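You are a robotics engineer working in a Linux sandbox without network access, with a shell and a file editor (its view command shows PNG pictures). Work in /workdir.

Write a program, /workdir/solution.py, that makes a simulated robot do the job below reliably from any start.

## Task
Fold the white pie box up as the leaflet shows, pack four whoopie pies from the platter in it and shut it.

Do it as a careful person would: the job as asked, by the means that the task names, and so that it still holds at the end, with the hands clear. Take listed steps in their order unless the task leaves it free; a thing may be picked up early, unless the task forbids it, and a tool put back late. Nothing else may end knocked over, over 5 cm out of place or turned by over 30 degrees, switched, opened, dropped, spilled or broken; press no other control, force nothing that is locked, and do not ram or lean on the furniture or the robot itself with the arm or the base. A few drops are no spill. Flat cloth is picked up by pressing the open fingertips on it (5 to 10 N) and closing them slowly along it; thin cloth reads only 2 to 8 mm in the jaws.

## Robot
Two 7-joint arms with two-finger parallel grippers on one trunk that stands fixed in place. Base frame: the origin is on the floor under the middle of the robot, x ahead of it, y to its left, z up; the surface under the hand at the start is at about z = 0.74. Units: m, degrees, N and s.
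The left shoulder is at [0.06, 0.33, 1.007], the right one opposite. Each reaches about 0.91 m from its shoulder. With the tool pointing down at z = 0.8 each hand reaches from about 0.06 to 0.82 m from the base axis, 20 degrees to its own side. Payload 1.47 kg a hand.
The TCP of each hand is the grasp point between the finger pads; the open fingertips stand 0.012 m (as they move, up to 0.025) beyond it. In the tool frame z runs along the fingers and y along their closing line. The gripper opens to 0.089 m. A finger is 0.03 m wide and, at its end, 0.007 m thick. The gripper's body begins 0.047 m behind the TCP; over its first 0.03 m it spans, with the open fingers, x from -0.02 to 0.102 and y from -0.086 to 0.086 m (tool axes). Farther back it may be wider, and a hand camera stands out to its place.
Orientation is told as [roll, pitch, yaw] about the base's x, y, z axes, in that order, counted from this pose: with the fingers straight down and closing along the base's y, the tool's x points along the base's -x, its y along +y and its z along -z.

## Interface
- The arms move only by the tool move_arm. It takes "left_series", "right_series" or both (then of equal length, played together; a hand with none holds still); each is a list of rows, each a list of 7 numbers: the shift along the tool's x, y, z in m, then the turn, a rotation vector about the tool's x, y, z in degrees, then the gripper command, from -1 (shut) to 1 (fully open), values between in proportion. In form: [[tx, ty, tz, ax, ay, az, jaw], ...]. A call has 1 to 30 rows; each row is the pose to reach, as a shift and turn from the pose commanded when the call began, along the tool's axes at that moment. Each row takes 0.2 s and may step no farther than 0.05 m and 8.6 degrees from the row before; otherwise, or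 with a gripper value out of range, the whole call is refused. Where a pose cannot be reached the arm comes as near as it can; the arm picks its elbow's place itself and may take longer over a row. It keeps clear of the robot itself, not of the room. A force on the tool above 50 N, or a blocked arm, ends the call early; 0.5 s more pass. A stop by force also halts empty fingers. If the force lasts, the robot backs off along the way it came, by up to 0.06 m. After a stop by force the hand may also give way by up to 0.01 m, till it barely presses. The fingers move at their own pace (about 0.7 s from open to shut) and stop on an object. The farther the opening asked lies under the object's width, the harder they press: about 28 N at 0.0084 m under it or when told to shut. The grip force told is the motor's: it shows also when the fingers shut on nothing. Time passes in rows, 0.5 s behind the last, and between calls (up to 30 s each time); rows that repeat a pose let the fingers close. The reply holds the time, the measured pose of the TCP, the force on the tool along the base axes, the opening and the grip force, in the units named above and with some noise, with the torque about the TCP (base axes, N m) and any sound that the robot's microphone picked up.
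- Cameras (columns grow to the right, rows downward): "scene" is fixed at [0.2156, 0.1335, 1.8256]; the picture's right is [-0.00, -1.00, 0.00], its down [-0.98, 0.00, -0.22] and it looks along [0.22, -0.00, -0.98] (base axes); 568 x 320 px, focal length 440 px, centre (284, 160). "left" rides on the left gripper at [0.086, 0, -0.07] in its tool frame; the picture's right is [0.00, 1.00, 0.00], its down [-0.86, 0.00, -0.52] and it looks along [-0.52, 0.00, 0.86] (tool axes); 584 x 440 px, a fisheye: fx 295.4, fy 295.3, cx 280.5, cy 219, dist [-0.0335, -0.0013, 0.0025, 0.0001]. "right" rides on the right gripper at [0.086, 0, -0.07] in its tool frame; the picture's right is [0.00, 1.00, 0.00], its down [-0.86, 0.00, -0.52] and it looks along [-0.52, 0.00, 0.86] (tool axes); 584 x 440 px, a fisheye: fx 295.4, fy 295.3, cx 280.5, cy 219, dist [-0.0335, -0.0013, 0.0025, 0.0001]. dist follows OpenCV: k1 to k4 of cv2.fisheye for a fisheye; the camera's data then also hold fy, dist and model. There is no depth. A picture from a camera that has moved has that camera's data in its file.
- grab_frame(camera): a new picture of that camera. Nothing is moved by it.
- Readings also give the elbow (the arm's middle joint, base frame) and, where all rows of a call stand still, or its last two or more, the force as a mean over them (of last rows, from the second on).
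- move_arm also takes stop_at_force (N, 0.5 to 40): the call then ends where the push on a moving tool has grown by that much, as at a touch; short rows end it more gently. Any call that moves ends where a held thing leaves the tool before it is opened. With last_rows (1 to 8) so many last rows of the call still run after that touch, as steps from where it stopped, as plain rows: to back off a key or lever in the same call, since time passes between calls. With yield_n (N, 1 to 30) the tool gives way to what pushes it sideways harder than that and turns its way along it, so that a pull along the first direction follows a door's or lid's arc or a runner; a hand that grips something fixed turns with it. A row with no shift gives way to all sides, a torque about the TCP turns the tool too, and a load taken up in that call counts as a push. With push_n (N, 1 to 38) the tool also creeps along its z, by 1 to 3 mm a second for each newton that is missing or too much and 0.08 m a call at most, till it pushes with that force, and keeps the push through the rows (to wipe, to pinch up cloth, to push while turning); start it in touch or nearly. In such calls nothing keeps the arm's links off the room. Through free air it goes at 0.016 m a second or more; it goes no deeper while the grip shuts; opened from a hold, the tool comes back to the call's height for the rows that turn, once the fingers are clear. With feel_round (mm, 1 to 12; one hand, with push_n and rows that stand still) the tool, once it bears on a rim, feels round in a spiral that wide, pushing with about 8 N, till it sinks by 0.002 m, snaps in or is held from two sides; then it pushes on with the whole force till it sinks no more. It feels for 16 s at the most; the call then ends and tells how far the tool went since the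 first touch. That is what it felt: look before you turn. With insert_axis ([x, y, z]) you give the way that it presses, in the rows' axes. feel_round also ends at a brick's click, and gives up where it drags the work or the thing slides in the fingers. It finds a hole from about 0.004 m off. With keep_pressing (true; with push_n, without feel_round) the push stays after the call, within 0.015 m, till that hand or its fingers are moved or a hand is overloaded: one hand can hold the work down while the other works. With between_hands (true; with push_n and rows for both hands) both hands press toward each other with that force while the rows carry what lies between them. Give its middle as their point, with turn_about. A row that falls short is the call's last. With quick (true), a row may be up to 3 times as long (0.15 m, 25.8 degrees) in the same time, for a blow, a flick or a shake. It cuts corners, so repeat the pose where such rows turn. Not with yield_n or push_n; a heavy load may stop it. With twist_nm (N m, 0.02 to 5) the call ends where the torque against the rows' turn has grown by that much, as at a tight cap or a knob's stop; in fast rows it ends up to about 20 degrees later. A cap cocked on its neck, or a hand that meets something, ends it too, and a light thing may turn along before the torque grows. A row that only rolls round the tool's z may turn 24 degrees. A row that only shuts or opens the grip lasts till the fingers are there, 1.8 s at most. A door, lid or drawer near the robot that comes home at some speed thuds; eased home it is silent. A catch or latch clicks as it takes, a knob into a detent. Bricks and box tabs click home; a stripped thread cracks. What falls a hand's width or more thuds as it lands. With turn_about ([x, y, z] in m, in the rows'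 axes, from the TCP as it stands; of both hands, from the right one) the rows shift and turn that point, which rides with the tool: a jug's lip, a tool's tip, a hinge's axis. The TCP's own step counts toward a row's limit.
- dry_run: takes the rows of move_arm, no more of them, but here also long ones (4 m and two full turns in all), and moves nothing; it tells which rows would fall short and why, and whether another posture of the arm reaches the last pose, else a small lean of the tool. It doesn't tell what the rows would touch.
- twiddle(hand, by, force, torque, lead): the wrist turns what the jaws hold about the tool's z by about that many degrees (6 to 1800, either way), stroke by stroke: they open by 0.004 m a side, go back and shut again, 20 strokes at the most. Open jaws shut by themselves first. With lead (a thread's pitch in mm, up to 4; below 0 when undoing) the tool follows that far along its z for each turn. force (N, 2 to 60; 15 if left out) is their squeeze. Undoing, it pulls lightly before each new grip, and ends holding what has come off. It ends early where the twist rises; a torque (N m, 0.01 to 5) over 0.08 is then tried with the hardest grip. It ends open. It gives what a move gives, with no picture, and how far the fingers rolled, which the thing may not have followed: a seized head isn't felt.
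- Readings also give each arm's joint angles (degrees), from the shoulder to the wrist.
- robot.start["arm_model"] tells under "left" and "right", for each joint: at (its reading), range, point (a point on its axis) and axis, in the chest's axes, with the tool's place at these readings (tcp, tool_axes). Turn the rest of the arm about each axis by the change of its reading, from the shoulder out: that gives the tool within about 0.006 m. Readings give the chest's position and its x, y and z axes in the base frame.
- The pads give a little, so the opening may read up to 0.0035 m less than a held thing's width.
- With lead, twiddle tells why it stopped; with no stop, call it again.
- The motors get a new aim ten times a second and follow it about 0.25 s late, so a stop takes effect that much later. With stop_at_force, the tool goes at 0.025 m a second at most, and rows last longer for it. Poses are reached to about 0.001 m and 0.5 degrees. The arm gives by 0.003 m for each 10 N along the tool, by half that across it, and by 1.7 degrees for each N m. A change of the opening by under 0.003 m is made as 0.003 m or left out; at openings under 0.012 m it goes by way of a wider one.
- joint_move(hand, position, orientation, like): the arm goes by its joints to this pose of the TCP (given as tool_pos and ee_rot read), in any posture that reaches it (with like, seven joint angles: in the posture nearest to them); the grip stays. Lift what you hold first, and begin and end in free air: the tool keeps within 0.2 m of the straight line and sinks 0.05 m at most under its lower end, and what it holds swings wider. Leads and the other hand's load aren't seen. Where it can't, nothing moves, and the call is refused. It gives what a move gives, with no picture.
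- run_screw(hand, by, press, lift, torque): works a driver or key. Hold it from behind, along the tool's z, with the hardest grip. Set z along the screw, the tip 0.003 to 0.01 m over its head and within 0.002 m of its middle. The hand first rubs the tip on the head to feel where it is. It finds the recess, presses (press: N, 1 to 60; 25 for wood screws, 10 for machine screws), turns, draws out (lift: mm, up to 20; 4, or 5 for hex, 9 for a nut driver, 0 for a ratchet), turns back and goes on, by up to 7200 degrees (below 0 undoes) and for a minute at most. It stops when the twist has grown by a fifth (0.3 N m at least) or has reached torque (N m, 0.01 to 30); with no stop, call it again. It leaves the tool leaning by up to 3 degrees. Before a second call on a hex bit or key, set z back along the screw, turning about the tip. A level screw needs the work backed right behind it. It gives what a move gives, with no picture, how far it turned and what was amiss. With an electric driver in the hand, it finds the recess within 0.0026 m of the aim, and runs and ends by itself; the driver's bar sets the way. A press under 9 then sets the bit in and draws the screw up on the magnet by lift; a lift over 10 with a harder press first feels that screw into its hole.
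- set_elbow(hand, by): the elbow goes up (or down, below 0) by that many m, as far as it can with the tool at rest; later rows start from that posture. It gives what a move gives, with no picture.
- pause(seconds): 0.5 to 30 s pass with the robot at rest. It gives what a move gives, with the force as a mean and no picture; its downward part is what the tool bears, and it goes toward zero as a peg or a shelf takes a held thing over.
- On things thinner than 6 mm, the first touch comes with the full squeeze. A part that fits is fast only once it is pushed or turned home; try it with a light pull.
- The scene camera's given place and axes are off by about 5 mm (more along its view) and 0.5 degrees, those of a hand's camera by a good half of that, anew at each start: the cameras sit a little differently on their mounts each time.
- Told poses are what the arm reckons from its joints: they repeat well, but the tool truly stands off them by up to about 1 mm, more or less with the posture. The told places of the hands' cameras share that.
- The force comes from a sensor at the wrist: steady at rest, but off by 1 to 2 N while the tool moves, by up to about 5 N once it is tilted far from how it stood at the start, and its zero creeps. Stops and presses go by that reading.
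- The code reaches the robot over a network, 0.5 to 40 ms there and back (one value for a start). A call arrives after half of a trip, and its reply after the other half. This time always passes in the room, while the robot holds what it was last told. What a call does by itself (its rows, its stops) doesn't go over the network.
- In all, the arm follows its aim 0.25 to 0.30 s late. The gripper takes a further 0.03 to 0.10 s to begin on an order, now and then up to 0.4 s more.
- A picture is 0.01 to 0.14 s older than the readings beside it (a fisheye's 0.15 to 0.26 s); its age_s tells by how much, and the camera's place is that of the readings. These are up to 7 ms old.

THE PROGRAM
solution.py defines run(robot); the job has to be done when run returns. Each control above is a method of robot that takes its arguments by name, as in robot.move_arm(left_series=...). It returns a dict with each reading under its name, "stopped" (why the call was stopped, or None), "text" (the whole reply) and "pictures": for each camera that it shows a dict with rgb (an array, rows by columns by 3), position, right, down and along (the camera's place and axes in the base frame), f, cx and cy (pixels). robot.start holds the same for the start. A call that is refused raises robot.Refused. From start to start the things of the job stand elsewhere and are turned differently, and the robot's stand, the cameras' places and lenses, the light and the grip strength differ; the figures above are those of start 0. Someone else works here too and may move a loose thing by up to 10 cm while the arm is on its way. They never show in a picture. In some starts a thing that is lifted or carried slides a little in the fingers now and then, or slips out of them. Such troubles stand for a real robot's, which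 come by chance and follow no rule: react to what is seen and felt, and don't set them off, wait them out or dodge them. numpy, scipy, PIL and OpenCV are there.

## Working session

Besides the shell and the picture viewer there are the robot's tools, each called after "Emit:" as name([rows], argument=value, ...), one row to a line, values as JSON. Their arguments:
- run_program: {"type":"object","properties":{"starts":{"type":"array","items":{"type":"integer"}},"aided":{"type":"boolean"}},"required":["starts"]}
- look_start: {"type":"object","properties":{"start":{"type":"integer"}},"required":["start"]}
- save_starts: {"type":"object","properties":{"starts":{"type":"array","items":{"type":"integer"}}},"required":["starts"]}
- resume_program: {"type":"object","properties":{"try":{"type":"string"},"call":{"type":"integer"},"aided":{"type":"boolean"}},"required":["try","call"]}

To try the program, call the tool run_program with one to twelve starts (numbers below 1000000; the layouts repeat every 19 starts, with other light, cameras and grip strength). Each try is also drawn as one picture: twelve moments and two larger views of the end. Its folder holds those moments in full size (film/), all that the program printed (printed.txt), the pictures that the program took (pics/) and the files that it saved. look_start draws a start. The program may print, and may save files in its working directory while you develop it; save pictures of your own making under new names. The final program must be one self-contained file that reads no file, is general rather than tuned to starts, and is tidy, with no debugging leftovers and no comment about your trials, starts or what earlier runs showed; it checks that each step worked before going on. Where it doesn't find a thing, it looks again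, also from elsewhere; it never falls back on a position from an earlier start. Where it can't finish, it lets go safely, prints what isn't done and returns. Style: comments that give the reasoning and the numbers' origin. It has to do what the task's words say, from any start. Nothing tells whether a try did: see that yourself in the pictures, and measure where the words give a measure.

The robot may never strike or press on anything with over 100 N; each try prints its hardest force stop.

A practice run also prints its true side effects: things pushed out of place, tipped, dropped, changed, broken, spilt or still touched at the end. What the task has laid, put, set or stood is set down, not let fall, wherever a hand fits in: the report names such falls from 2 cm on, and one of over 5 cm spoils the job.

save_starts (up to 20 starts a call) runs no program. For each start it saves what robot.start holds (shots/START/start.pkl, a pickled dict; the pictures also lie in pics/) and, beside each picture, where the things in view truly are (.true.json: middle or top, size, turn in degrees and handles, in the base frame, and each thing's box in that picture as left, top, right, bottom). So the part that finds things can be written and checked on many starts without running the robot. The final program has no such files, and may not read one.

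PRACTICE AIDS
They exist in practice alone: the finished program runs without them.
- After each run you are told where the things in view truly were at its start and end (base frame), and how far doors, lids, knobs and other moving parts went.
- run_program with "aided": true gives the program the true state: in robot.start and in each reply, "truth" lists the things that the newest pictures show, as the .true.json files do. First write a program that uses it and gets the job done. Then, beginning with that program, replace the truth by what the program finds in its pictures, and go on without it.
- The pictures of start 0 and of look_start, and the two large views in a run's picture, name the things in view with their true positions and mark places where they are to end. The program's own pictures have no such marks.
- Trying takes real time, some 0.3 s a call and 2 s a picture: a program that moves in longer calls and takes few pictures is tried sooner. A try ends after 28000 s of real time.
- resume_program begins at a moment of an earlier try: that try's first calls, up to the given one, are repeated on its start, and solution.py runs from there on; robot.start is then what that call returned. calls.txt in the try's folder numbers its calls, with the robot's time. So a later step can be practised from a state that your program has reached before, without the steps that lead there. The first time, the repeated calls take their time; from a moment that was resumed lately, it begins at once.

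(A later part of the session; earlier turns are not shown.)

```bash
cd /workdir && wc -l src/*.py dev/dbg.py && cat src/a_model.py src/c_ground.py
```

```text
  154 src/a_model.py
  271 src/b_vision.py
  100 src/c_ground.py
  189 src/d_arms.py
  593 src/e_job.py
   92 dev/dbg.py
 1399 total
"""Fold the pie box, pack four whoopie pies in it and shut it.

Lengths are in mm, angles in degrees and forces in N. In the box's own frame the origin lies on
the table under the middle of the base, v runs towards the lid and u across, away from the robot.
"""
import contextlib
import itertools
import re

import cv2
import numpy as np
from scipy.spatial.transform import Rotation

L, R = 'left', 'right'
TABLE = 740.0
UP = np.array([0.0, 0.0, 1.0])


class Trouble(Exception):
    """A step did not go as planned; the hands let go, look again and may retry."""


# ---------------------------------------------------------------------------------- geometry

def vec(*values):
    return np.array(values, float)


def sind(angle):
    return np.sin(np.radians(angle))


def cosd(angle):
    return np.cos(np.radians(angle))


def about(axis, angle):
    return Rotation.from_rotvec(np.asarray(axis, float) * angle, degrees=True).as_matrix()


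def rx(angle):
    return about((1, 0, 0), angle)


def rz(angle):
    return about(UP, angle)


DOWN = np.diag([-1.0, 1.0, -1.0])  # the tool's axes at roll, pitch and yaw 0


def tip_reach(opening):
    """How far the fingertips stand beyond the TCP: they swing on 55 mm links, from 12 mm when
    wide open to 25 mm when nearly shut."""
    return np.sqrt(55 ** 2 - (opening / 2 - 9) ** 2) - 30.04


def shifted(pose, by):
    return pose[0] + by, pose[1], pose[2]


class Frame:
    """A place and heading on the table."""

    def __init__(self, x, y, yaw=0.0):
        self.place = vec(x, y, yaw)
        self.origin = vec(x, y, TABLE)
        self.yaw = yaw
        self.axes = rz(yaw)

    def world(self, points):
        return self.origin + np.asarray(points, float) @ self.axes.T

    def local(self, points):
        return (np.asarray(points, float) - self.origin) @ self.axes

    def pose(self, tips, turn=np.eye(3), opening=0.0):
        """The hand's (TCP, axes, opening) that puts the middle of its fingertips at a point."""
        axes = self.axes @ turn @ DOWN
        return self.world(tips) - tip_reach(opening) * axes[:, 2], axes, opening

    def towards(self, other, step):
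        """Frames from here to the other; a degree of turn counts as 5 mm of travel."""
        change = other.place - self.place
        count = int(max(np.hypot(*change[:2]), 5 * abs(change[2])) / step) + 1
        return [Frame(*(self.place + change * k / count)) for k in range(1, count + 1)]


# ---------------------------------------------------------------------------------- the blank

CARD = 3.0
NEAR, FAR = -1, 1
SIDE_NAME = {NEAR: 'near', FAR: 'far'}


def blank_panels():
    """name: (parent, point on the crease, way out from it, outline), all as the blank lies flat.
    The sizes were measured on close pictures of the blank."""
    def band(v0, half0, v1, half1):
        return [(-half0, v0), (half0, v0), (half1, v1), (-half1, v1)]

    panels = {
        'base': (None, None, None, band(-96.5, 91.5, 96.5, 91.5)),
        'front wall': ('base', (0, -96.5), (0, -1), band(-96.5, 92.5, -147.7, 92.5)),
        'wall top': ('front wall', (0, -147.7), (0, -1), band(-147.7, 89, -154.7, 89)),
        'inner wall': ('wall top', (0, -154.7), (0, -1), band(-154.7, 89, -204.5, 86)),
        'back wall': ('base', (0, 96.5), (0, 1), band(96.5, 92.5, 147.7, 92.5)),
        'lid': ('back wall', (0, 147.7), (0, 1), band(147.7, 87, 330.5, 87)),
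        'flap': ('lid', (0, 330.5), (0, 1), band(330.5, 81, 373, 70)),
    }
    for sign, name in SIDE_NAME.items():
        def mirror(*outline):
            return [(sign * u, v) for u, v in outline]

        side = name + ' side'
        panels[side] = ('base', (sign * 91.5, 0), (sign, 0),
                        mirror((91.5, -95), (142, -95), (142, 94), (91.5, 94)))
        panels[name + ' front ear'] = (side, (0, -93.5), (0, -1), mirror(
            (94.5, -93.5), (141, -93.5), (141, -134), (131, -154), (94.5, -154)))
        panels[name + ' back ear'] = (side, (0, 92), (0, 1), mirror(
            (94, 92), (140, 92), (140, 132), (130, 151.3), (94, 151.3)))
        panels[name + ' wing'] = ('lid', (sign * 87, 0), (sign, 0), mirror(
            (87, 153), (94, 155), (103, 160), (113, 170), (129.5, 200), (129.5, 307), (87, 324)))
        panels[name + ' tab'] = ('inner wall', None, None, mirror(
            (33, -200), (67, -200), (67, -207.5), (33, -207.5)))
    return panels


PANELS = blank_panels()
CORNERS = {name: np.array([(u, v, z) for u, v in panel[3] for z in (0, CARD)], float)
           for name, panel in PANELS.items()}


class Box(Frame):
    """The box as last seen: where it stands and how far each crease is folded."""

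    def __init__(self, x, y, yaw, folds=None):
        super().__init__(x, y, yaw)
        self.folds = dict(folds or {name: 0.0 for name, panel in PANELS.items() if panel[1]})

    def folded(self, changes):
        return Box(*self.place, {**self.folds, **changes})

    def corners(self):
        """Each panel's corners in the base frame; the creases lie halfway through the card."""
        placed = {None: (self.axes, self.origin)}
        for name, (parent, crease, out, _) in PANELS.items():
            axes, origin = placed[parent]
            if self.folds.get(name):
                turn, pivot = about((out[1], -out[0], 0), self.folds[name]), vec(*crease, CARD / 2)
                axes, origin = axes @ turn, origin + axes @ (pivot - turn @ pivot)
            placed[name] = axes, origin
        return {name: placed[name][1] + CORNERS[name] @ placed[name][0].T for name in PANELS}


class Ground:
    """Which parts of the table are free, gathered from all looks so far."""

    def __init__(self):
        self.table = np.zeros(MAP_SHAPE, bool)
        self.free = np.zeros(MAP_SHAPE, bool)

    def add(self, views, box):
        hidden = [grown(view.silhouette(box), 9) > 0 for view in views]
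        blue = np.any([view.cardness < -0.5 for view in views], 0)
        other = np.any([view.seen & ~mask for view, mask in zip(views, hidden)], 0)
        self.table |= blue
        self.free = blue | np.all(hidden, 0) | ((self.free | np.any(hidden, 0)) & ~other)

    def top(self):
        """The table's top. Bluish patches off the table are small; 2000 cells are a hand's area."""
        _, parts, stats, _ = cv2.connectedComponentsWithStats(grown(self.table, -9))
        large = 1 + np.flatnonzero(stats[1:, cv2.CC_STAT_AREA] > 2000)
        if not len(large):
            raise Trouble('the table is not in view')
        return grown(fill([MAP_POINTS[np.isin(parts, large)]]), 9)

    def room(self):
        """Two maps of distance: to the things on the table, and to the table's edge."""
        def distance(mask):
            mask = mask.astype(np.uint8)
            return CELL * (cv2.distanceTransform(mask, cv2.DIST_L2, 5)
                           - cv2.distanceTransform(1 - mask, cv2.DIST_L2, 5) - 0.5)

        top = self.top()
        things = grown(top, -9) & ~cv2.medianBlur(self.free.astype(np.uint8), 5)
        return distance(things == 0), distance(top)


def patch(u0, u1, v0, v1):
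    return np.array([(u, v, 0) for u in np.linspace(u0, u1, 5) for v in np.linspace(v0, v1, 9)])


# The table that the fingers need beside the card in each step. Half of a fingertip may stand
# over the near edge; on the far side the whole hand has to pass the leaflet.
FOOTROOM = {
    'near side': patch(-170, -142, -30, 30),
    'far side': patch(142, 186, -35, 35),
    'front ears': patch(115, 145, -135, -121),
    'front wall': patch(-35, 35, -250, -205),
    'near wing': patch(-158, -130, 215, 275),
    'far wing': patch(130, 174, 210, 280),
    'flap': patch(-35, 35, 373, 415),
    'front grip': patch(-25, 25, -120, -96),
}
BASE = patch(-92, 92, -97, 97)
RIGHT_SHOULDER, RIGHT_REACH = vec(60, -330), 725  # with the tool upright; only the far ear is near it


def plan_move(ground, box, needs, wishes, best_y):
    """Frames along which to slide the box so that the next step has room, and if possible the
    later ones too; none if it is well placed. The window for the place is where both arms reach
    every grip of those steps."""
    things, edge = ground.room()
    outline = np.vstack([corners[:-2] + k * (corners[2:] - corners[:-2])
                         for corners in Box(0, 0, 0, box.folds).corners().values()
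                         for k in np.linspace(0, 1, 12)])

    def least(room, frame, points):
        return sample(room, cells(frame.world(points))[None]).min()

    def clearance(frame, steps):
        feet = np.vstack([BASE] + [FOOTROOM[step] for step in steps])
        spare = RIGHT_REACH - 12 - np.linalg.norm(frame.world((130, -128, 0))[:2] - RIGHT_SHOULDER)
        return min(least(things, frame, outline), least(things, frame, feet), least(edge, frame, feet),
                   spare if 'front ears' in steps else np.inf)

    def best(steps):
        def merit(frame):
            return min(clearance(frame, steps), 18) - np.abs(frame.place - ideal) @ (0.05, 0.1, 0.4)

        return max((Frame(*(ideal + change)) for change in itertools.product(
            range(-50, 61, 5), range(-20, 41, 10), range(-8, 9, 4))), key=merit)

    ideal = vec(425, best_y, 0)
    if (np.abs(box.place - ideal - (5, 10, 0)) < (60, 35, 10)).all() and clearance(box, needs) > 3:
        return []
    goal = best(needs + wishes)
    if clearance(goal, needs + wishes) < 7:
        goal = best(needs)
    if clearance(goal, needs) < 0:
        raise Trouble('there is no room on the table to work on the box')

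    def way(back, aside, turned):
        via = Frame(*(box.place + (-back, aside, turned * (goal.yaw - box.yaw))))
        return box.towards(via, 10) + via.towards(goal, 10) if back or aside else box.towards(goal, 10)

    def safety(frames):
        # The start can't be chosen, so near it the card only has to come no closer to anything.
        rooms = [min(least(things, frame, outline), least(edge, frame, BASE) + 40) for frame in frames]
        return min(np.min(rooms + 2.0 * np.maximum(0, 4 - np.arange(len(rooms)))), 10) - 0.1 * len(frames)

    return max(itertools.starmap(way, itertools.product((0, 20, 40, -20), (0, 20, 40), (0, 0.5))), key=safety)
```

```bash
cd /workdir && cat src/d_arms.py && cat dev/dbg.py && cat show.sh
```

```text
# ---------------------------------------------------------------------------------- moving

WIDE = 88.9  # the gripper's full opening
# Joint angles with the elbow up and every joint far from its ends, over the middle of the table.
EASY_POSTURE = {L: [12, -22, -15, 128, -6, 70, -135], R: [50, 10, -3, 100, 0, 72, -132]}


class Arms:
    """Moves the hands through poses (TCP, tool axes, opening) given in the base frame."""

    def __init__(self, robot):
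        self.robot, self.reply = robot, robot.start
        self.aim = {hand: (*self.measured(hand), self.opening(hand)) for hand in (L, R)}
        self.pressing = set()
        self.clicks = 0

    def measured(self, hand):
        turn = Rotation.from_euler('xyz', self.reply[hand + '_ee_rot'], degrees=True)
        return 1000 * np.array(self.reply[hand + '_tool_pos']), turn.as_matrix() @ DOWN

    def opening(self, hand):
        return 1000 * self.reply[hand + '_opening']

    def force(self, hand):
        return np.array(self.reply.get(hand + '_mean force', self.reply[hand + '_wrist_force']))

    def grip(self, hand):
        return self.reply[hand + '_grip_force']

    def tips(self, hand):
        position, axes = self.measured(hand)
        return position + tip_reach(self.opening(hand)) * axes[:, 2]

    def picture(self, hand):
        return self.robot.grab_frame(camera=hand)['pictures'][hand]

    def give(self, hand):
        """The tool's shift per newton in this posture. Springy joints account for most of it; the
        figures are fitted to presses on the table. Aiming off by this times a force applies it."""
        model = self.robot.start['arm_model'][hand]
        turn, shift, axes, points = np.eye(3), np.zeros(3), [], []
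        changes = np.subtract(self.reply[hand + '_joint angles'], model['at'])
        for axis, point, change in zip(model['axis'], model['point'], changes):
            axes.append(turn @ axis)
            points.append(turn @ point + shift)
            joint = about(axes[-1], change)
            turn, shift = joint @ turn, joint @ (shift - points[-1]) + points[-1]
        levers = np.cross(axes, turn @ model['tcp'] + shift - np.array(points)).T
        along = self.aim[hand][1][:, 2]
        return (levers * 1300 / vec(1500, 1500, 1000, 1000, 1000, 800, 800) @ levers.T
                + 0.16 * np.eye(3) + 0.08 * np.outer(along, along))

    def play(self, paths, carrying=False, **options):
        """Play one pose a row for each hand. Returns whether a touch ended it early."""
        # A hand that gets no rows relaxes, so one that presses is told to stay.
        paths = {**{hand: [self.aim[hand]] for hand in self.pressing}, **paths}
        count = max(map(len, paths.values()))
        paths = {hand: list(path) + [path[-1]] * (count - len(path)) for hand, path in paths.items()}
        done = resumed = 0
        while done < count:
            series = {hand + '_series': [self.row(hand, pose) for pose in path[done:done + 30]]
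                      for hand, path in paths.items()}
            try:
                self.reply = self.robot.move_arm(**series, **options)
            except self.robot.Refused as refusal:
                raise Trouble(refusal) from None
            why, text = self.reply['stopped'], self.reply['text']
            self.clicks += text.count('click')
            for hand, path in paths.items():
                self.aim[hand] = path[done:done + 30][-1]
                if why or hand + ' hand out of reach' in text:
                    self.resync(hand)
            if carrying and self.grip(R) < 0.8:
                raise Trouble('the pie slipped out of the fingers')
            if 'out of reach' in text:
                raise Trouble('a hand could not reach its place')
            row = re.search(r'row (\d+)', why or '')
            if not why:
                done += 30
            elif 'held thing' in why and row and resumed < 3:
                # Card that gives between the fingers can be taken for a lost load.
                done, resumed = done + int(row[1]) - 1, resumed + 1
                paths = self.rejoin(paths, done)
                count = len(next(iter(paths.values())))
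            elif 'stop_at_force' in options and 'limit' not in why:
                return True
            else:
                raise Trouble(why)
        return False

    def resync(self, hand):
        """After a stop, the robot counts from the measured pose instead of the one aimed at."""
        position, axes = self.measured(hand)
        same = Rotation.from_matrix(self.aim[hand][1].T @ axes).magnitude() < np.radians(1)
        self.aim[hand] = position, self.aim[hand][1] if same else axes, self.aim[hand][2]

    def by_joints(self, hand, pose):
        """Go through free air into an easy posture, where the robot finds a way."""
        orientation = Rotation.from_matrix(pose[1] @ DOWN).as_euler('xyz', degrees=True)
        try:
            self.reply = self.robot.joint_move(hand=hand, position=(pose[0] / 1000).tolist(),
                                               orientation=orientation.tolist(), like=EASY_POSTURE[hand])
        except self.robot.Refused:
            return
        self.aim[hand] = *pose[:2], self.aim[hand][2]
        if self.reply['stopped']:
            self.resync(hand)

    def rejoin(self, paths, row):
        """Put in the rows that lead from where the hands stopped back to their paths."""
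        leads = {hand: self.route(hand, [path[row]])[:-1] for hand, path in paths.items()}
        count = max(map(len, leads.values()))
        return {hand: path[:row] + leads[hand] + [path[row]] * (count - len(leads[hand])) + path[row:]
                for hand, path in paths.items()}

    def row(self, hand, pose):
        position, axes, _ = self.aim[hand]
        return [*((pose[0] - position) @ axes / 1000).tolist(),
                *Rotation.from_matrix(axes.T @ pose[1]).as_rotvec(degrees=True).tolist(),
                float(np.clip(2 * pose[2] / WIDE - 1, -1, 1))]

    def route(self, hand, poses, step=45):
        """Straight lines through the poses, within the 50 mm and 8.6 degrees that a row may go."""
        rows, (start, axes, _) = [], self.aim[hand]
        for position, goal, opening in poses:
            turn = Rotation.from_matrix(axes.T @ goal).as_rotvec(degrees=True)
            count = int(max(np.linalg.norm(position - start) / step, np.linalg.norm(turn) / 8) - 1e-6) + 1
            rows += [(start + (position - start) * k, axes @ about(turn, k), opening)
                     for k in np.arange(1, count + 1) / count]
            start, axes = position, goal
        return rows

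    def go_both(self, ways, step=45, wait=0, **options):
        paths = {hand: self.route(hand, poses, step) for hand, poses in ways.items()}
        return self.play({hand: path + path[-1:] * wait for hand, path in paths.items()}, **options)

    def go(self, hand, *poses, **options):
        return self.go_both({hand: poses}, **options)

    def offset(self, hand, by):
        return shifted(self.aim[hand], np.asarray(by, float))

    def raised(self, hand, height):
        """The present pose with the fingertips at least this high over the table."""
        position, axes, opening = self.aim[hand]
        return self.offset(hand, UP * max(0, TABLE + height - position[2] - tip_reach(opening) * axes[2, 2]))

    def jaw(self, hand, opening, wait=2):
        self.go(hand, (*self.aim[hand][:2], opening), wait=wait)

    def touch(self, hand, depth=15):
        """Go down until the fingertips bear 2 N; returns their height over the table."""
        if not self.go(hand, self.offset(hand, -depth * UP), step=5, stop_at_force=2):
            raise Trouble('the fingertips met nothing')
        return self.tips(hand)[2] - TABLE

    def press(self, hand, force):
        """Press down from a touch and stay so. Returns a function giving the pose that adds a
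        further force to the press."""
        touching, give = self.aim[hand], self.give(hand)

        def pushing(extra=0):
            return shifted(touching, give @ (extra - force * UP))

        self.go(hand, pushing(), step=4)
        self.pressing.add(hand)
        return pushing

    def ease(self, hand):
        """Take a press back straight off the card; going up from the aim would drag it along."""
        self.pressing.discard(hand)
        self.go(hand, (self.measured(hand)[0] + 3 * UP, *self.aim[hand][1:]), step=5)

    def heading(self, hand):
        """The tool's yaw, counted the way round that this wrist can turn."""
        y_axis = self.aim[hand][1][:, 1]
        low = -45 if hand == L else -315
        return (np.degrees(np.arctan2(-y_axis[0], y_axis[1])) - low) % 360 + low

    def face(self, yaws):
        """Spin upright hands about their own axes, which may go at 24 degrees a row."""
        for _ in range(2):  # a row's turn is told from the call's start, so it must stay under 180
            turns = {hand: np.clip(yaw - self.heading(hand), -170, 170) for hand, yaw in yaws.items()}
            count = int(np.ceil(max(map(abs, turns.values())) / 22 - 0.02))
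            if count:
                self.play({hand: [(self.aim[hand][0], self.aim[hand][1] @ rz(-turn * k / count), self.aim[hand][2])
                                  for k in range(1, count + 1)] for hand, turn in turns.items()})



# ================================================================= development hooks
import sys, traceback, functools, pickle
np.set_printoptions(suppress=True, precision=1, linewidth=200)
_log = open('log.txt', 'w')
def log(*a):
    _log.write(' '.join(str(x) for x in a) + '\n'); _log.flush()
class Spy:
    def __init__(s, robot):
        s.r = robot; s.start = robot.start; s.Refused = robot.Refused; s.n = 0; s.T = {}; s.pies = []; s.job = None; s.V = []
    def __getattr__(s, name):
        def call(**kw):
            try: r = getattr(s.r, name)(**kw); s.n += 1
            except s.Refused as e: log('   >> REFUSED', name, str(e)[:300]); raise
            if name == 'joint_move':
                h = kw['hand']; log('   jm', s.n, h, 't%.0f' % r['time_s'], np.array(r[h + '_joint angles']).round(), 'elbow', r[h + '_elbow'][2], 'err', (np.array(r[h + '_tool_pos']) - kw['position']) * 1000)
            t = r.get('truth')
            if t:
                t = t['things'] if isinstance(t, dict) else t
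                s.pies = [x for x in t if x['name'] == 'whoopie pie']
                s.T = {x['name'].replace('white pie box ', '').replace('left ', 'near ').replace('right ', 'far ').replace('lid wing', 'wing').replace('lid flap', 'flap'): x for x in t}
            if name == 'grab_frame' and s.job:
                s.V.append((s.n, kw['camera'], sys._getframe(3).f_code.co_name, dict(s.job.mounts), s.job.box and (s.job.box.place, s.job.box.folds), s.frame(), s.folds(), [p['centre'] for p in s.pies])); pickle.dump(s.V, open('views.pkl', 'wb'))
            if name != 'grab_frame':
                extra = [l[:260] for l in r['text'].split('\n') if not l.startswith(('left_', 'right_', 'time_s', 'chest', 'left joints', 'right joints')) and 'as much as was asked' not in l and 'stops so far' not in l]
                if extra: log('   >>', s.n, extra)
                f = sys._getframe(1); where = []
                while f and len(where) < 2:
                    if f.f_code.co_qualname.split('.')[0] in ('Job', 'Lever'): where.append('%s:%d' % (f.f_code.co_name, f.f_lineno))
                    f = f.f_back
                if s.job and s.job.box and where and name == 'move_arm' and not where[0].startswith('home'):
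                    a = s.job.arms; old = a.reply; a.reply = r; F = s.job.box
                    log('     #%d t%.0f' % (s.n, r['time_s']), '<'.join(where), *['| %s %s F%s w%.1f g%.1f j7 %.0f e%.0f' % (h[0], F.local(a.tips(h)), a.force(h) @ F.axes, a.opening(h), r[h + '_grip_force'], r[h + '_joint angles'][6], r[h + '_elbow'][2] * 1000) for h in (L, R) if h + '_series' in kw], s.changed())
                    a.reply = old
            return r
        return call
    def folds(s): return {k: v['now'] for k, v in s.T.items() if 'now' in v}
    def changed(s):
        old = s.__dict__.setdefault('old', {}); new = s.folds()
        if 'white pie box' in s.T:
            b = s.T['white pie box']; new.update(X=b['centre'][0] * 1000, Y=b['centre'][1] * 1000, Z=b['centre'][2] * 1000, yaw=b['yaw'])
        c = {k: round(v, 1) for k, v in new.items() if abs(v - old.get(k, 0)) > 1.5}; old.update(c)
        return c or ''
    def frame(s):
        P = {'front wall': (0, -96.5), 'back wall': (0, 96.5), 'near side': (-91.5, 0), 'far side': (91.5, 0), 'white pie box': (0, 0)}
        K = [k for k in P if k in s.T]
        if 'white pie box' not in K: return None
        U = np.array([P[k] for k in K], float); X = np.array([s.T[k].get('pivot', s.T[k]['centre'])[:2] for k in K]) * 1000
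        if len(K) < 3: return vec(*X[-1], s.T['white pie box']['yaw'])
        u = U - U.mean(0); x = X - X.mean(0)
        yaw = np.degrees(np.arctan2((u[:, 0] * x[:, 1] - u[:, 1] * x[:, 0]).sum(), (u * x).sum()))
        return vec(*(X.mean(0) - rz(yaw)[:2, :2] @ U.mean(0)), yaw)
def _wrap(name):
    orig = getattr(Job, name)
    def f(self, *a, **k):
        q = orig(self, *a, **k); s = self.arms.robot; t = s.frame(); tf = s.folds()
        log('#%d %s' % (s.n, name.upper()), 'q', q if q is None else round(float(q), 2), self.box.place, 'err', None if t is None else self.box.place - t,
            {n: (round(float(v)), tf.get(n)) for n, v in self.box.folds.items() if (abs(v - tf[n]) > 3 if n in tf else False) or (a and a[0] and n in a[0])},
            'clicks', self.arms.clicks, 't%.0f' % self.arms.reply['time_s'], [tuple(np.round(self.box.local(np.array(p['centre']) * 1000)).astype(int).tolist()) + ((p['tilt'],) if p['tilt'] else ()) for p in s.pies] if name == 'survey' or self.box.folds['back wall'] else '',
            'J', *[np.array(self.arms.reply[h + '_joint angles']).round().astype(int) for h in (L, R)])
        if name == 'survey': log('   mounts', self.mounts)
        if TRUTH and t is not None:
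            self.box = Box(*t, {n: (tf.get(n, v) if v else 0.0) for n, v in self.box.folds.items()})
        return q
    setattr(Job, name, f)
_wrap('look'); _wrap('survey')
def _step(name):
    orig = getattr(Job, name)
    def f(self, *a, **k):
        log('== %s' % name, *[x for x in a if not isinstance(x, list)], 'call', self.arms.robot.n, *([len(a[0]), a[0][-1].place] if name.startswith('slide') else []))
        return orig(self, *a, **k)
    setattr(Job, name, f)
for _n in 'raise_side fold_ears raise_front roll_front crease_wing crease_flap raise_lid pack_pie shut slide_blank slide_tray'.split(): _step(_n)
_pies_in = Job.pies_in
def _pi(self, view):
    P = _pies_in(self, view); s = self.arms.robot; T = np.array([p['centre'] for p in s.pies]).reshape(-1, 3) * 1000 - (0, 0, 14)
    log('   pies', [(p.round().astype(int).tolist(), (p - T[np.linalg.norm(T - p, axis=1).argmin()]).round(1).tolist() if len(T) else None) for p in P])
    return P
Job.pies_in = _pi
_fit_box = fit_box
def fit_box(views, box, spread, mounts=None):
    b, q = _fit_box(views, box, spread, mounts)
    if len(views) == 1: log('   confirm q %.2f' % q, b.place - box.place)
    return b, q
def print(*a): log('!!!', *a)
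TRUTH = False
def run(robot):
    s = Spy(robot); job = Job(s); s.job = job
    try: job.run()
    except Exception: log(traceback.format_exc())
    log('END', s.n, job.arms.reply['time_s'], s.folds())
#!/bin/bash
# compact view of a run's log
for d in "$@"; do echo "=========== $d"; grep -E '!!!|>>|Traceback|Error|^END' $d/log.txt | cut -c1-220; done
```

```bash
cd /workdir && sed -n 1,380p src/e_job.py
```

```text
# ---------------------------------------------------------------------------------- folding

class Lever:
    """Raises a panel that lies flat on the table, where no finger fits under it. One fingertip
    pushes into the panel's free edge and lifts it by friction; the hand then twists so that the
    other finger, now under the card, takes over. The other hand holds the card down meanwhile."""

    def __init__(self, job, hand, name, crease, out, across, length, lift, push, turn=np.eye(3)):
        self.job, self.arms, self.box, self.hand = job, job.arms, job.box, hand
        self.flat = job.box.folds[name] < 10
        self.crease, self.out, self.across = vec(*crease, 0), vec(*out, 0), vec(*across, 0)
        self.length, self.lift, self.push, self.turn = length, lift, push, turn
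        self.edge = self.floor = 0.0

    def pose(self, out, up, twist=0, lean=0):
        """The foremost finger corner this far out from the crease, the lowest this high."""
        turn = about(np.cross(self.across, self.out), twist) @ about(np.cross(UP, self.across), lean)
        corners = np.array([27 * k * self.across - 15 * self.out for k in (-1, 1)]) @ turn.T
        tips = (self.crease + self.out * (out + self.edge - (corners @ self.out).min())
                + UP * (up + self.floor - corners[:, 2].min()))
        return self.box.pose(tips, turn @ self.turn, 40)

    def approach(self, spot, tilt, force):
        arms, hand, holder = self.arms, self.hand, OTHER[self.hand]
        arms.go(hand, self.pose(self.length + 9, 80, 5), wait=1)
        self.job.confirm(hand)
        arms.go(hand, self.pose(self.length + 9, 9, 5), wait=1)
        self.floor = arms.touch(hand)
        if abs(self.floor) > 2.2:
            raise Trouble('the fingers did not land on the table beside the card')
        self.unloaded, self.give = arms.force(hand), arms.give(hand)
        self.holding = self.job.hold(holder, spot, tilt, force)

    def play(self, rows):
        """Rows are (out, up, push inwards, push upwards, twist, lean). The holding hand pushes
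        back against most of the inward force. Returns the force against the fingers."""
        out = self.box.axes @ self.out
        forces = [UP * row[3] - out * row[2] for row in rows]
        self.arms.play({
            self.hand: [shifted(self.pose(*row[:2], *row[4:]), self.give @ force)
                        for row, force in zip(rows, forces)],
            OTHER[self.hand]: [self.holding(-0.75 * force * (1, 1, 0)) for force in forces]})
        return (self.arms.force(self.hand) - self.unloaded) @ out

    def stroke(self):
        """Bring the panel upright and ease it back to where it stays."""
        length, push = self.length, self.push
        self.play([(length + 4, 0, 0, -2, 5)] + [(length, 0, push * k, -2.5, 5) for k in (0, 0.3, 0.65, 1, 1)])
        if self.flat:
            self.edge += (self.arms.measured(self.hand)[0] - self.pose(length, 0, 5)[0]) @ self.box.axes @ self.out

        def lift(angle):  # the crease's resistance at the edge: it yields at 14 degrees, then softens
            return self.lift * np.interp(angle, (0, 14, 60, 90), (0, 1, 0.75, 0.65))

        gap = 7  # leaning 8 degrees lifts the first finger this far, and the card with it
        first = np.degrees(gap / length)
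        rows = [(length, 0, push, lift(first * k) - 1, 5, 8 * k) for k in (0.1, 0.25, 0.45, 0.65, 0.85, 1)]
        rows += [(length, 0, 0.9 * push, lift(first) - 1, twist, 8) for twist in (3, 1, -1, -3, -5)]
        for angle in np.r_[np.linspace(first, 30, int(length / 10))[1:], np.arange(36, 89, 6.5)]:
            inwards = min(0.9 * push, 1.25 * lift(angle) / sind(angle))
            upwards = max(-1, (lift(angle) - inwards * sind(angle)) / cosd(angle))
            below = np.interp(angle, (25, 88), (gap, 2 * gap))
            rows.append((length * cosd(angle), length * sind(angle) - below, inwards, upwards, -5, 8))
        self.play(rows + rows[-1:])
        self.play([(length * cosd(angle) + clear, length * sind(angle) - 2 * gap, 0, 0, -5, 8)
                   for angle, clear in ((80, 0), (70, 0), (60, 0), (50, 1), (42, 4), (38, 8))])

    def leave(self):
        self.arms.go(self.hand, self.pose(self.length + 12, 0.6 * self.length), self.pose(self.length + 12, 100))


OTHER = {L: R, R: L}
HOME = {L: (180, 35), R: (-90, 0)}  # v and yaw of the hands over the box between steps
HOME_HEIGHT = 255                   # from here each camera sees nearly the whole blank
LEAN_AWAY = {L: rx(-35) @ rz(180), R: rx(35)}  # a holding hand leans to its own side, clear of the other
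PLACES = ((36, 37), (-36, 37), (36, -35), (-36, -35))


class Job:
    def __init__(self, robot):
        self.arms, self.ground = Arms(robot), Ground()
        self.mounts = {L: np.zeros(6), R: np.zeros(6)}
        self.views, self.box = {}, None
        self.to_confirm = self.doubted = False

    # ------------------------------------------------------------------------------ looking

    def view(self, hand, close=False):
        return View(hand, self.arms.picture(hand), self.mounts[hand], self.views[hand] if close else None)

    def home(self, over):
        """Both hands straight up out of the work, then high above this place, open for the view."""
        arms = self.arms
        for hand in list(arms.pressing):
            arms.ease(hand)
        above = Frame(*np.clip(over[:2], (360, 60), (520, 330)))
        for _ in range(2):
            try:
                arms.go_both({hand: [arms.raised(hand, 100),
                                     above.pose((0, v, HOME_HEIGHT), rz(arms.heading(hand)), WIDE)]
                              for hand, (v, _) in HOME.items()})
                arms.face({hand: yaw for hand, (_, yaw) in HOME.items()})
                break
            except Trouble:
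                self.unwind()
        for hand in HOME:
            # The arm picks its elbow's place as it goes, and over many moves that drifts.
            if arms.reply[hand + '_elbow'][2] < 1.2:
                arms.by_joints(hand, arms.aim[hand])
        arms.go_both({hand: [arms.aim[hand]] for hand in HOME})

    def unwind(self):
        """Bring each arm into an easy posture, high over its own side of the table."""
        for hand, y in ((L, 330), (R, -200)):
            self.arms.by_joints(hand, Frame(400, y, HOME[hand][1]).pose((0, 0, 300), opening=WIDE))

    def survey(self):
        """Find the flat blank. Seen from opposite headings, a camera's mounting error shows with
        opposite signs, so the same fit also takes it from 3 mm down to about 1."""
        self.unwind()
        for over in ((400, 150), (480, 280), (380, 60)):
            self.home(over)
            self.views = {hand: self.view(hand) for hand in (L, R)}
            self.arms.face({L: 180, R: -180})
            self.arms.go_both({hand: [self.arms.offset(hand, (30, 60, 0))] for hand in (L, R)}, wait=2)
            views = [*self.views.values(), self.view(L), self.view(R)]
            mounts = dict(self.mounts)
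            box, share = fit_box(views, search_box(views, Box(430, 200, 0), np.arange(-60, 61, 5)), {}, mounts)
            if share > 0.75:
                self.mounts, self.box, self.to_confirm = mounts, box, True
                self.ground.add(views, box)
                return share
        raise Trouble('the blank was not found')

    def look(self, expected=None):
        """Go home and fit the box again; if it isn't where it was, search, also from elsewhere."""
        expected, over = expected or {}, self.box.place[:2]
        for aside in ((0, 0), (50, 70), (-30, -70), (0, 0)):
            self.home(over + aside)
            self.views = {hand: self.view(hand) for hand in (L, R)}
            views = list(self.views.values())
            fits = [fit_step(views, self.box, expected)]
            if fits[0][1] < 0.8:
                for case in (expected, {}):
                    found = search_box(views, self.box.folded(case), self.box.yaw + np.arange(-45, 46, 5))
                    fits.append(fit_step(views, Box(*found.place, self.box.folds), expected))
            box, share = max(fits, key=lambda fit: fit[1])
            if share > 0.6:
                break
        else:
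            raise Trouble('the box was not found again')
        moved = np.abs((box.place - self.box.place) * (1, 1, 3)).max() > 6
        self.box, self.to_confirm, self.doubted = box, moved or not self.doubted, False
        self.ground.add(views, box)
        return share

    def confirm(self, hand):
        """Just before a step's first touch, check that nobody has moved the box since the look.
        If the next look shows that the doubt was unfounded, the retry goes without this check."""
        if self.to_confirm:
            self.to_confirm = False
            spread = {name: 5 for name, angle in self.box.folds.items() if angle}
            box, share = fit_box([self.view(hand, close=True)], self.box, spread)
            self.doubted = share < 0.45 or np.abs((box.place - self.box.place) * (1, 1, 3)).max() > 6
            if self.doubted:
                raise Trouble('the box does not seem to be where it was seen')

    def pies_in(self, view):
        """The pies in a picture: in the box, on the platter, or on the bare table."""
        inside = fill([self.box.world(BASE)])
        beside = (self.ground.top() > 0) & (grown(inside, 21) == 0)
        bare = cv2.blur(np.float32(view.cardness < -0.5), (27, 27)) > 0.25
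        return distinct(find_pies(view, CARD, grown(inside, -18) > 0) + find_pies(view, 0, beside & bare)
                        + find_pies(view, PLATTER, beside & ~bare))

    # ------------------------------------------------------------------------------ handling

    def let_go(self):
        """Free the card after trouble, without pulling at it."""
        arms = self.arms
        for hand in (L, R):
            if hand in arms.pressing:
                arms.ease(hand)
            if arms.grip(hand) > 1 and arms.opening(hand) > 1:
                arms.jaw(hand, min(WIDE, max(36, arms.opening(hand) + 16)))

    def hold(self, hand, spot, tilt, force):
        arms = self.arms
        if hand == L:
            arms.face({L: 180})
        arms.go(hand, self.box.pose((*spot, 90), tilt), wait=1)
        self.confirm(hand)
        arms.go(hand, self.box.pose((*spot, 11), tilt), wait=1)
        arms.touch(hand)
        return arms.press(hand, force)

    def pinch(self, hand, wall, turn):
        """Take an upright panel between the fingers at this point."""
        arms, box = self.arms, self.box
        above = vec(wall[0] * 1.05, wall[1], 100)
        arms.go(hand, box.pose(above, turn, 44), wait=1)
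        self.confirm(hand)
        arms.go(hand, box.pose((*above[:2], wall[2]), turn, 44))
        arms.go(hand, box.pose(wall, turn, 20), wait=1)
        arms.go(hand, box.pose(wall, turn, 0), wait=3)
        if not 1 < arms.opening(hand) < 5:
            raise Trouble('the fingers did not close on the card')
        arms.pressing.add(hand)

    def unpinch(self, hand):
        self.arms.pressing.discard(hand)
        self.arms.jaw(hand, 36)

    def make_room(self, needs, wishes, best_y):
        for _ in range(3):
            way = plan_move(self.ground, self.box, needs, wishes, best_y)
            if not way:
                return
            (self.slide_tray if self.box.folds['inner wall'] > 60 else self.slide_blank)(way)
            self.box = Box(*way[-1].place, self.box.folds)
            self.look()

    def slide_blank(self, way):
        """Two fingertips far apart press with 8 N and draw the blank along; it takes 2.6 N each."""
        arms, box = self.arms, self.box
        spots, turns = {L: vec(0, 210, 0), R: vec(0, -125, 0)}, {L: rz(45), R: rz(-30)}

        def pose(frame, hand, height):
            return frame.pose(spots[hand] + height * UP, turns[hand])

        arms.go_both({hand: [pose(box, hand, 80)] for hand in spots}, wait=1)
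        self.confirm(L)
        arms.go_both({hand: [pose(box, hand, 12)] for hand in spots}, wait=1)
        heights = {hand: arms.touch(hand) for hand in spots}
        paths = {}
        for hand, height in heights.items():
            give = arms.give(hand)
            poses = [pose(frame, hand, height) for frame in [box] + way]
            moves = [np.zeros(3)] + [b[0] - a[0] for a, b in zip(poses, poses[1:])]
            paths[hand] = [shifted(each, give @ (2.6 * move / (np.linalg.norm(move) + 0.5) - 8 * UP))
                           for each, move in zip(poses, moves)]
            paths[hand] += [paths[hand][-1], pose(way[-1], hand, height + 2)]
        arms.play(paths)

    def slide_tray(self, way):
        arms = self.arms

        def pose(frame, height, opening):
            return frame.pose((0, -93, height), opening=opening)

        arms.go(R, pose(self.box, 85, 40), wait=1)
        self.confirm(R)
        arms.go(R, pose(self.box, 25, 40))
        arms.go(R, pose(self.box, 25, 18), wait=1)
        arms.go(R, pose(self.box, 25, 0), wait=3)
        arms.go(R, *[pose(frame, 25, 0) for frame in way], wait=2)
        arms.go(R, pose(way[-1], 25, 36), wait=2)

    # ------------------------------------------------------------------------------ the steps

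    def raise_side(self, sign):
        name = SIDE_NAME[sign] + ' side'
        self.make_room([name], ['far side', 'front ears', 'front wall'], 260)
        hand = R if sign == NEAR else L
        lever = Lever(self, hand, name, (sign * 91.5, 0), (sign, 0), (0, sign), 50.5, 5.6, 12)
        lever.approach((-sign * 10, -sign * 15), LEAN_AWAY[OTHER[hand]], 24)
        lever.stroke()
        lever.play([(50, 22, 0, 0, -2, 4), (50, 24, 0, 0)])
        rows = [(36, 25, 0, 0), (26, 30, 2, 0), (15, 34, 3, 0), (5, 34, 4, 0), (-5, 34, 4, 0), (-13, 34, 4, -1),
                (-21, 34, 4, -2), (-28, 33, 4, -3), (-33, 31, 4, -3), (-36, 29, 4, -4)]
        lever.play(rows + rows[-1:] * 20)
        lever.play([(out, up, 0, 0) for out, up in ((-33, 32), (-28, 38), (-15, 46), (0, 53), (10, 60), (10, 90))])
        self.arms.go(hand, self.box.pose((sign * 90, 120 * sign, 130), opening=40))

    def fold_ears(self, end):
        if end == 'front':
            self.make_room(['front ears'], ['front wall'], 260)
        else:
            self.make_room(['front grip'], ['near wing', 'far wing', 'flap'], 130)
        arms, box = self.arms, self.box
        hand, along = (R, -1) if end == 'front' else (L, 1)
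        self.hold(OTHER[hand], (0, 20 if hand == R else 10), LEAN_AWAY[OTHER[hand]], 17)
        for sign in (NEAR, FAR):
            def pose(u, v, height=22):
                return box.pose((sign * u, along * v, height))

            arms.go(hand, pose(130, 128, 90), pose(130, 128), wait=1)
            arms.go(hand, pose(78, 128), pose(55, 115), pose(57, 69), step=12, wait=15)
            arms.go(hand, pose(55, 110), pose(55, 112, 90), step=20)
        arms.go(hand, box.pose((0, along * 200, 130)))

    def raise_front(self):
        self.make_room(['front wall'], [], 260)
        self.arms.face({R: -90})
        lever = Lever(self, R, 'front wall', (0, -96.5), (0, -1), (-1, 0), 108, 2.6, 8, rz(-90))
        lever.approach((0, 0), LEAN_AWAY[L], 22)
        lever.stroke()
        lever.leave()

    def roll_front(self):
        arms, box = self.arms, self.box

        def face(wall, roll, along=38):
            """A point on the inner wall's outer face and its normal, for these two angles."""
            normal = vec(0, -sind(wall + roll), -cosd(wall + roll))
            ahead = vec(0, -cosd(wall + roll), sind(wall + roll))
            top = vec(0, -96.5 - 51.2 * cosd(wall), 1.5 + 51.2 * sind(wall))
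            return top + along * ahead + 7 * (ahead if roll <= 90 else vec(0, 1, 0)) + 1.5 * normal, normal

        def across(tilt):
            return vec(0, cosd(tilt), sind(tilt))

        def shut_on(point, normal, tilt):
            return box.pose(point + 7 * abs(across(tilt) @ normal) * normal, rx(tilt))

        def inner_on(point, tilt, opening):
            return box.pose(point - across(tilt) * opening / 2, rx(tilt), opening)

        def outer_on(height, tilt, opening):
            return box.pose(vec(0, -98, height) + across(tilt) * opening / 2, rx(tilt), opening)

        def squeeze(height, tilt):
            arms.go(R, (*outer_on(height, tilt, arms.opening(R))[:2], 0), wait=3)

        arms.face({L: 90})
        self.pinch(L, (91.5, 35, 22), rx(-30) @ rz(90))
        rest = box.folds['front wall']
        clear = -117 - 108 * cosd(rest)
        arms.go(R, box.pose((0, clear - 5, 115), rx(30)), box.pose((0, clear, 108 * sind(rest) - 20), rx(30)))
        arms.go(R, *[shut_on(*face(wall, 0, 36), 30) for wall in np.linspace(rest - 4, 85, 6)], step=16)
        give = arms.give(R)
        arms.go(R, *[shifted(shut_on(*face(90, roll, 36), 30), -give @ box.axes @ face(90, roll)[1] * min(5, roll / 10))
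                     for roll in (0, 15, 30, 45, 60, 75, 85, 95, 100)], step=8, wait=10)
        arms.go(R, *[shut_on(*face(wall, roll), tilt) for wall, roll, tilt in (
            (90, 90, 32), (80, 75, 36), (70, 65, 40), (55, 60, 43), (40, 55, 45), (30, 50, 45))], step=12)
        arms.go(R, inner_on(face(30, 50)[0], 45, 62), step=8, wait=3)
        for wall, roll, tilt in ((45, 60, 45), (55, 63, 45), (65, 65, 45), (75, 70, 44), (83, 78, 41)):
            arms.go(R, inner_on(face(wall, roll)[0], tilt, 62), step=8, wait=1)
        for roll, tilt in ((90, 35), (105, 30), (120, 24), (135, 17), (150, 11)):
            point, normal = face(90, roll)
            arms.go(R, shifted(inner_on(point, tilt, (point[1] + 98) / cosd(tilt)), give @ (-5 * normal[2] * UP)),
                    step=6, wait=2)
        arms.go(R, outer_on(6, 5, 29), step=3, wait=2)
        arms.go(R, outer_on(6, 3, 23), step=3, wait=2)
        for _ in range(3):
            for height in (6, 9, 12, 15, 18):
                squeeze(height, 3)
                if arms.opening(R) < 14:
                    break
            for height in (12, 9, 7):
                squeeze(height, 0)
            if arms.opening(R) < 11.5:
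                break
        closed = arms.opening(R) < 14
        arms.jaw(R, 40)
        if not closed:
            raise Trouble('the inner wall did not close on the front wall')
        self.unpinch(L)
        arms.go_both({L: [arms.raised(L, 100), box.pose((60, 120, 140), rz(90), 36)],
                      R: [arms.raised(R, 80)]})
        for u in (0, -45, 45):
            arms.go(R, box.pose((u, -92, 80)), wait=3)
            arms.go(R, box.pose((u, -92, 64)), wait=1)
            arms.touch(R)
            arms.press(R, 28)
            arms.go(R, arms.aim[R], wait=15)
            arms.ease(R)
            arms.go(R, arms.raised(R, 80))
            if arms.clicks >= 2:
                break

    def crease_wing(self, sign):
        name = SIDE_NAME[sign] + ' wing'
        self.make_room([name, 'front grip'], ['far wing', 'flap'], 130)
        self.arms.face({R: -180 if sign == NEAR else 0})
        lever = Lever(self, L, name, (sign * 87, 245), (sign, 0), (0, 1), 42.5, 6, 12)
        lever.approach((-sign * 22, 228), rx(42) @ rz(180 * (sign == NEAR)), 24)
        lever.stroke()
        length, radius, top = 42.5, 30.5, 160
```

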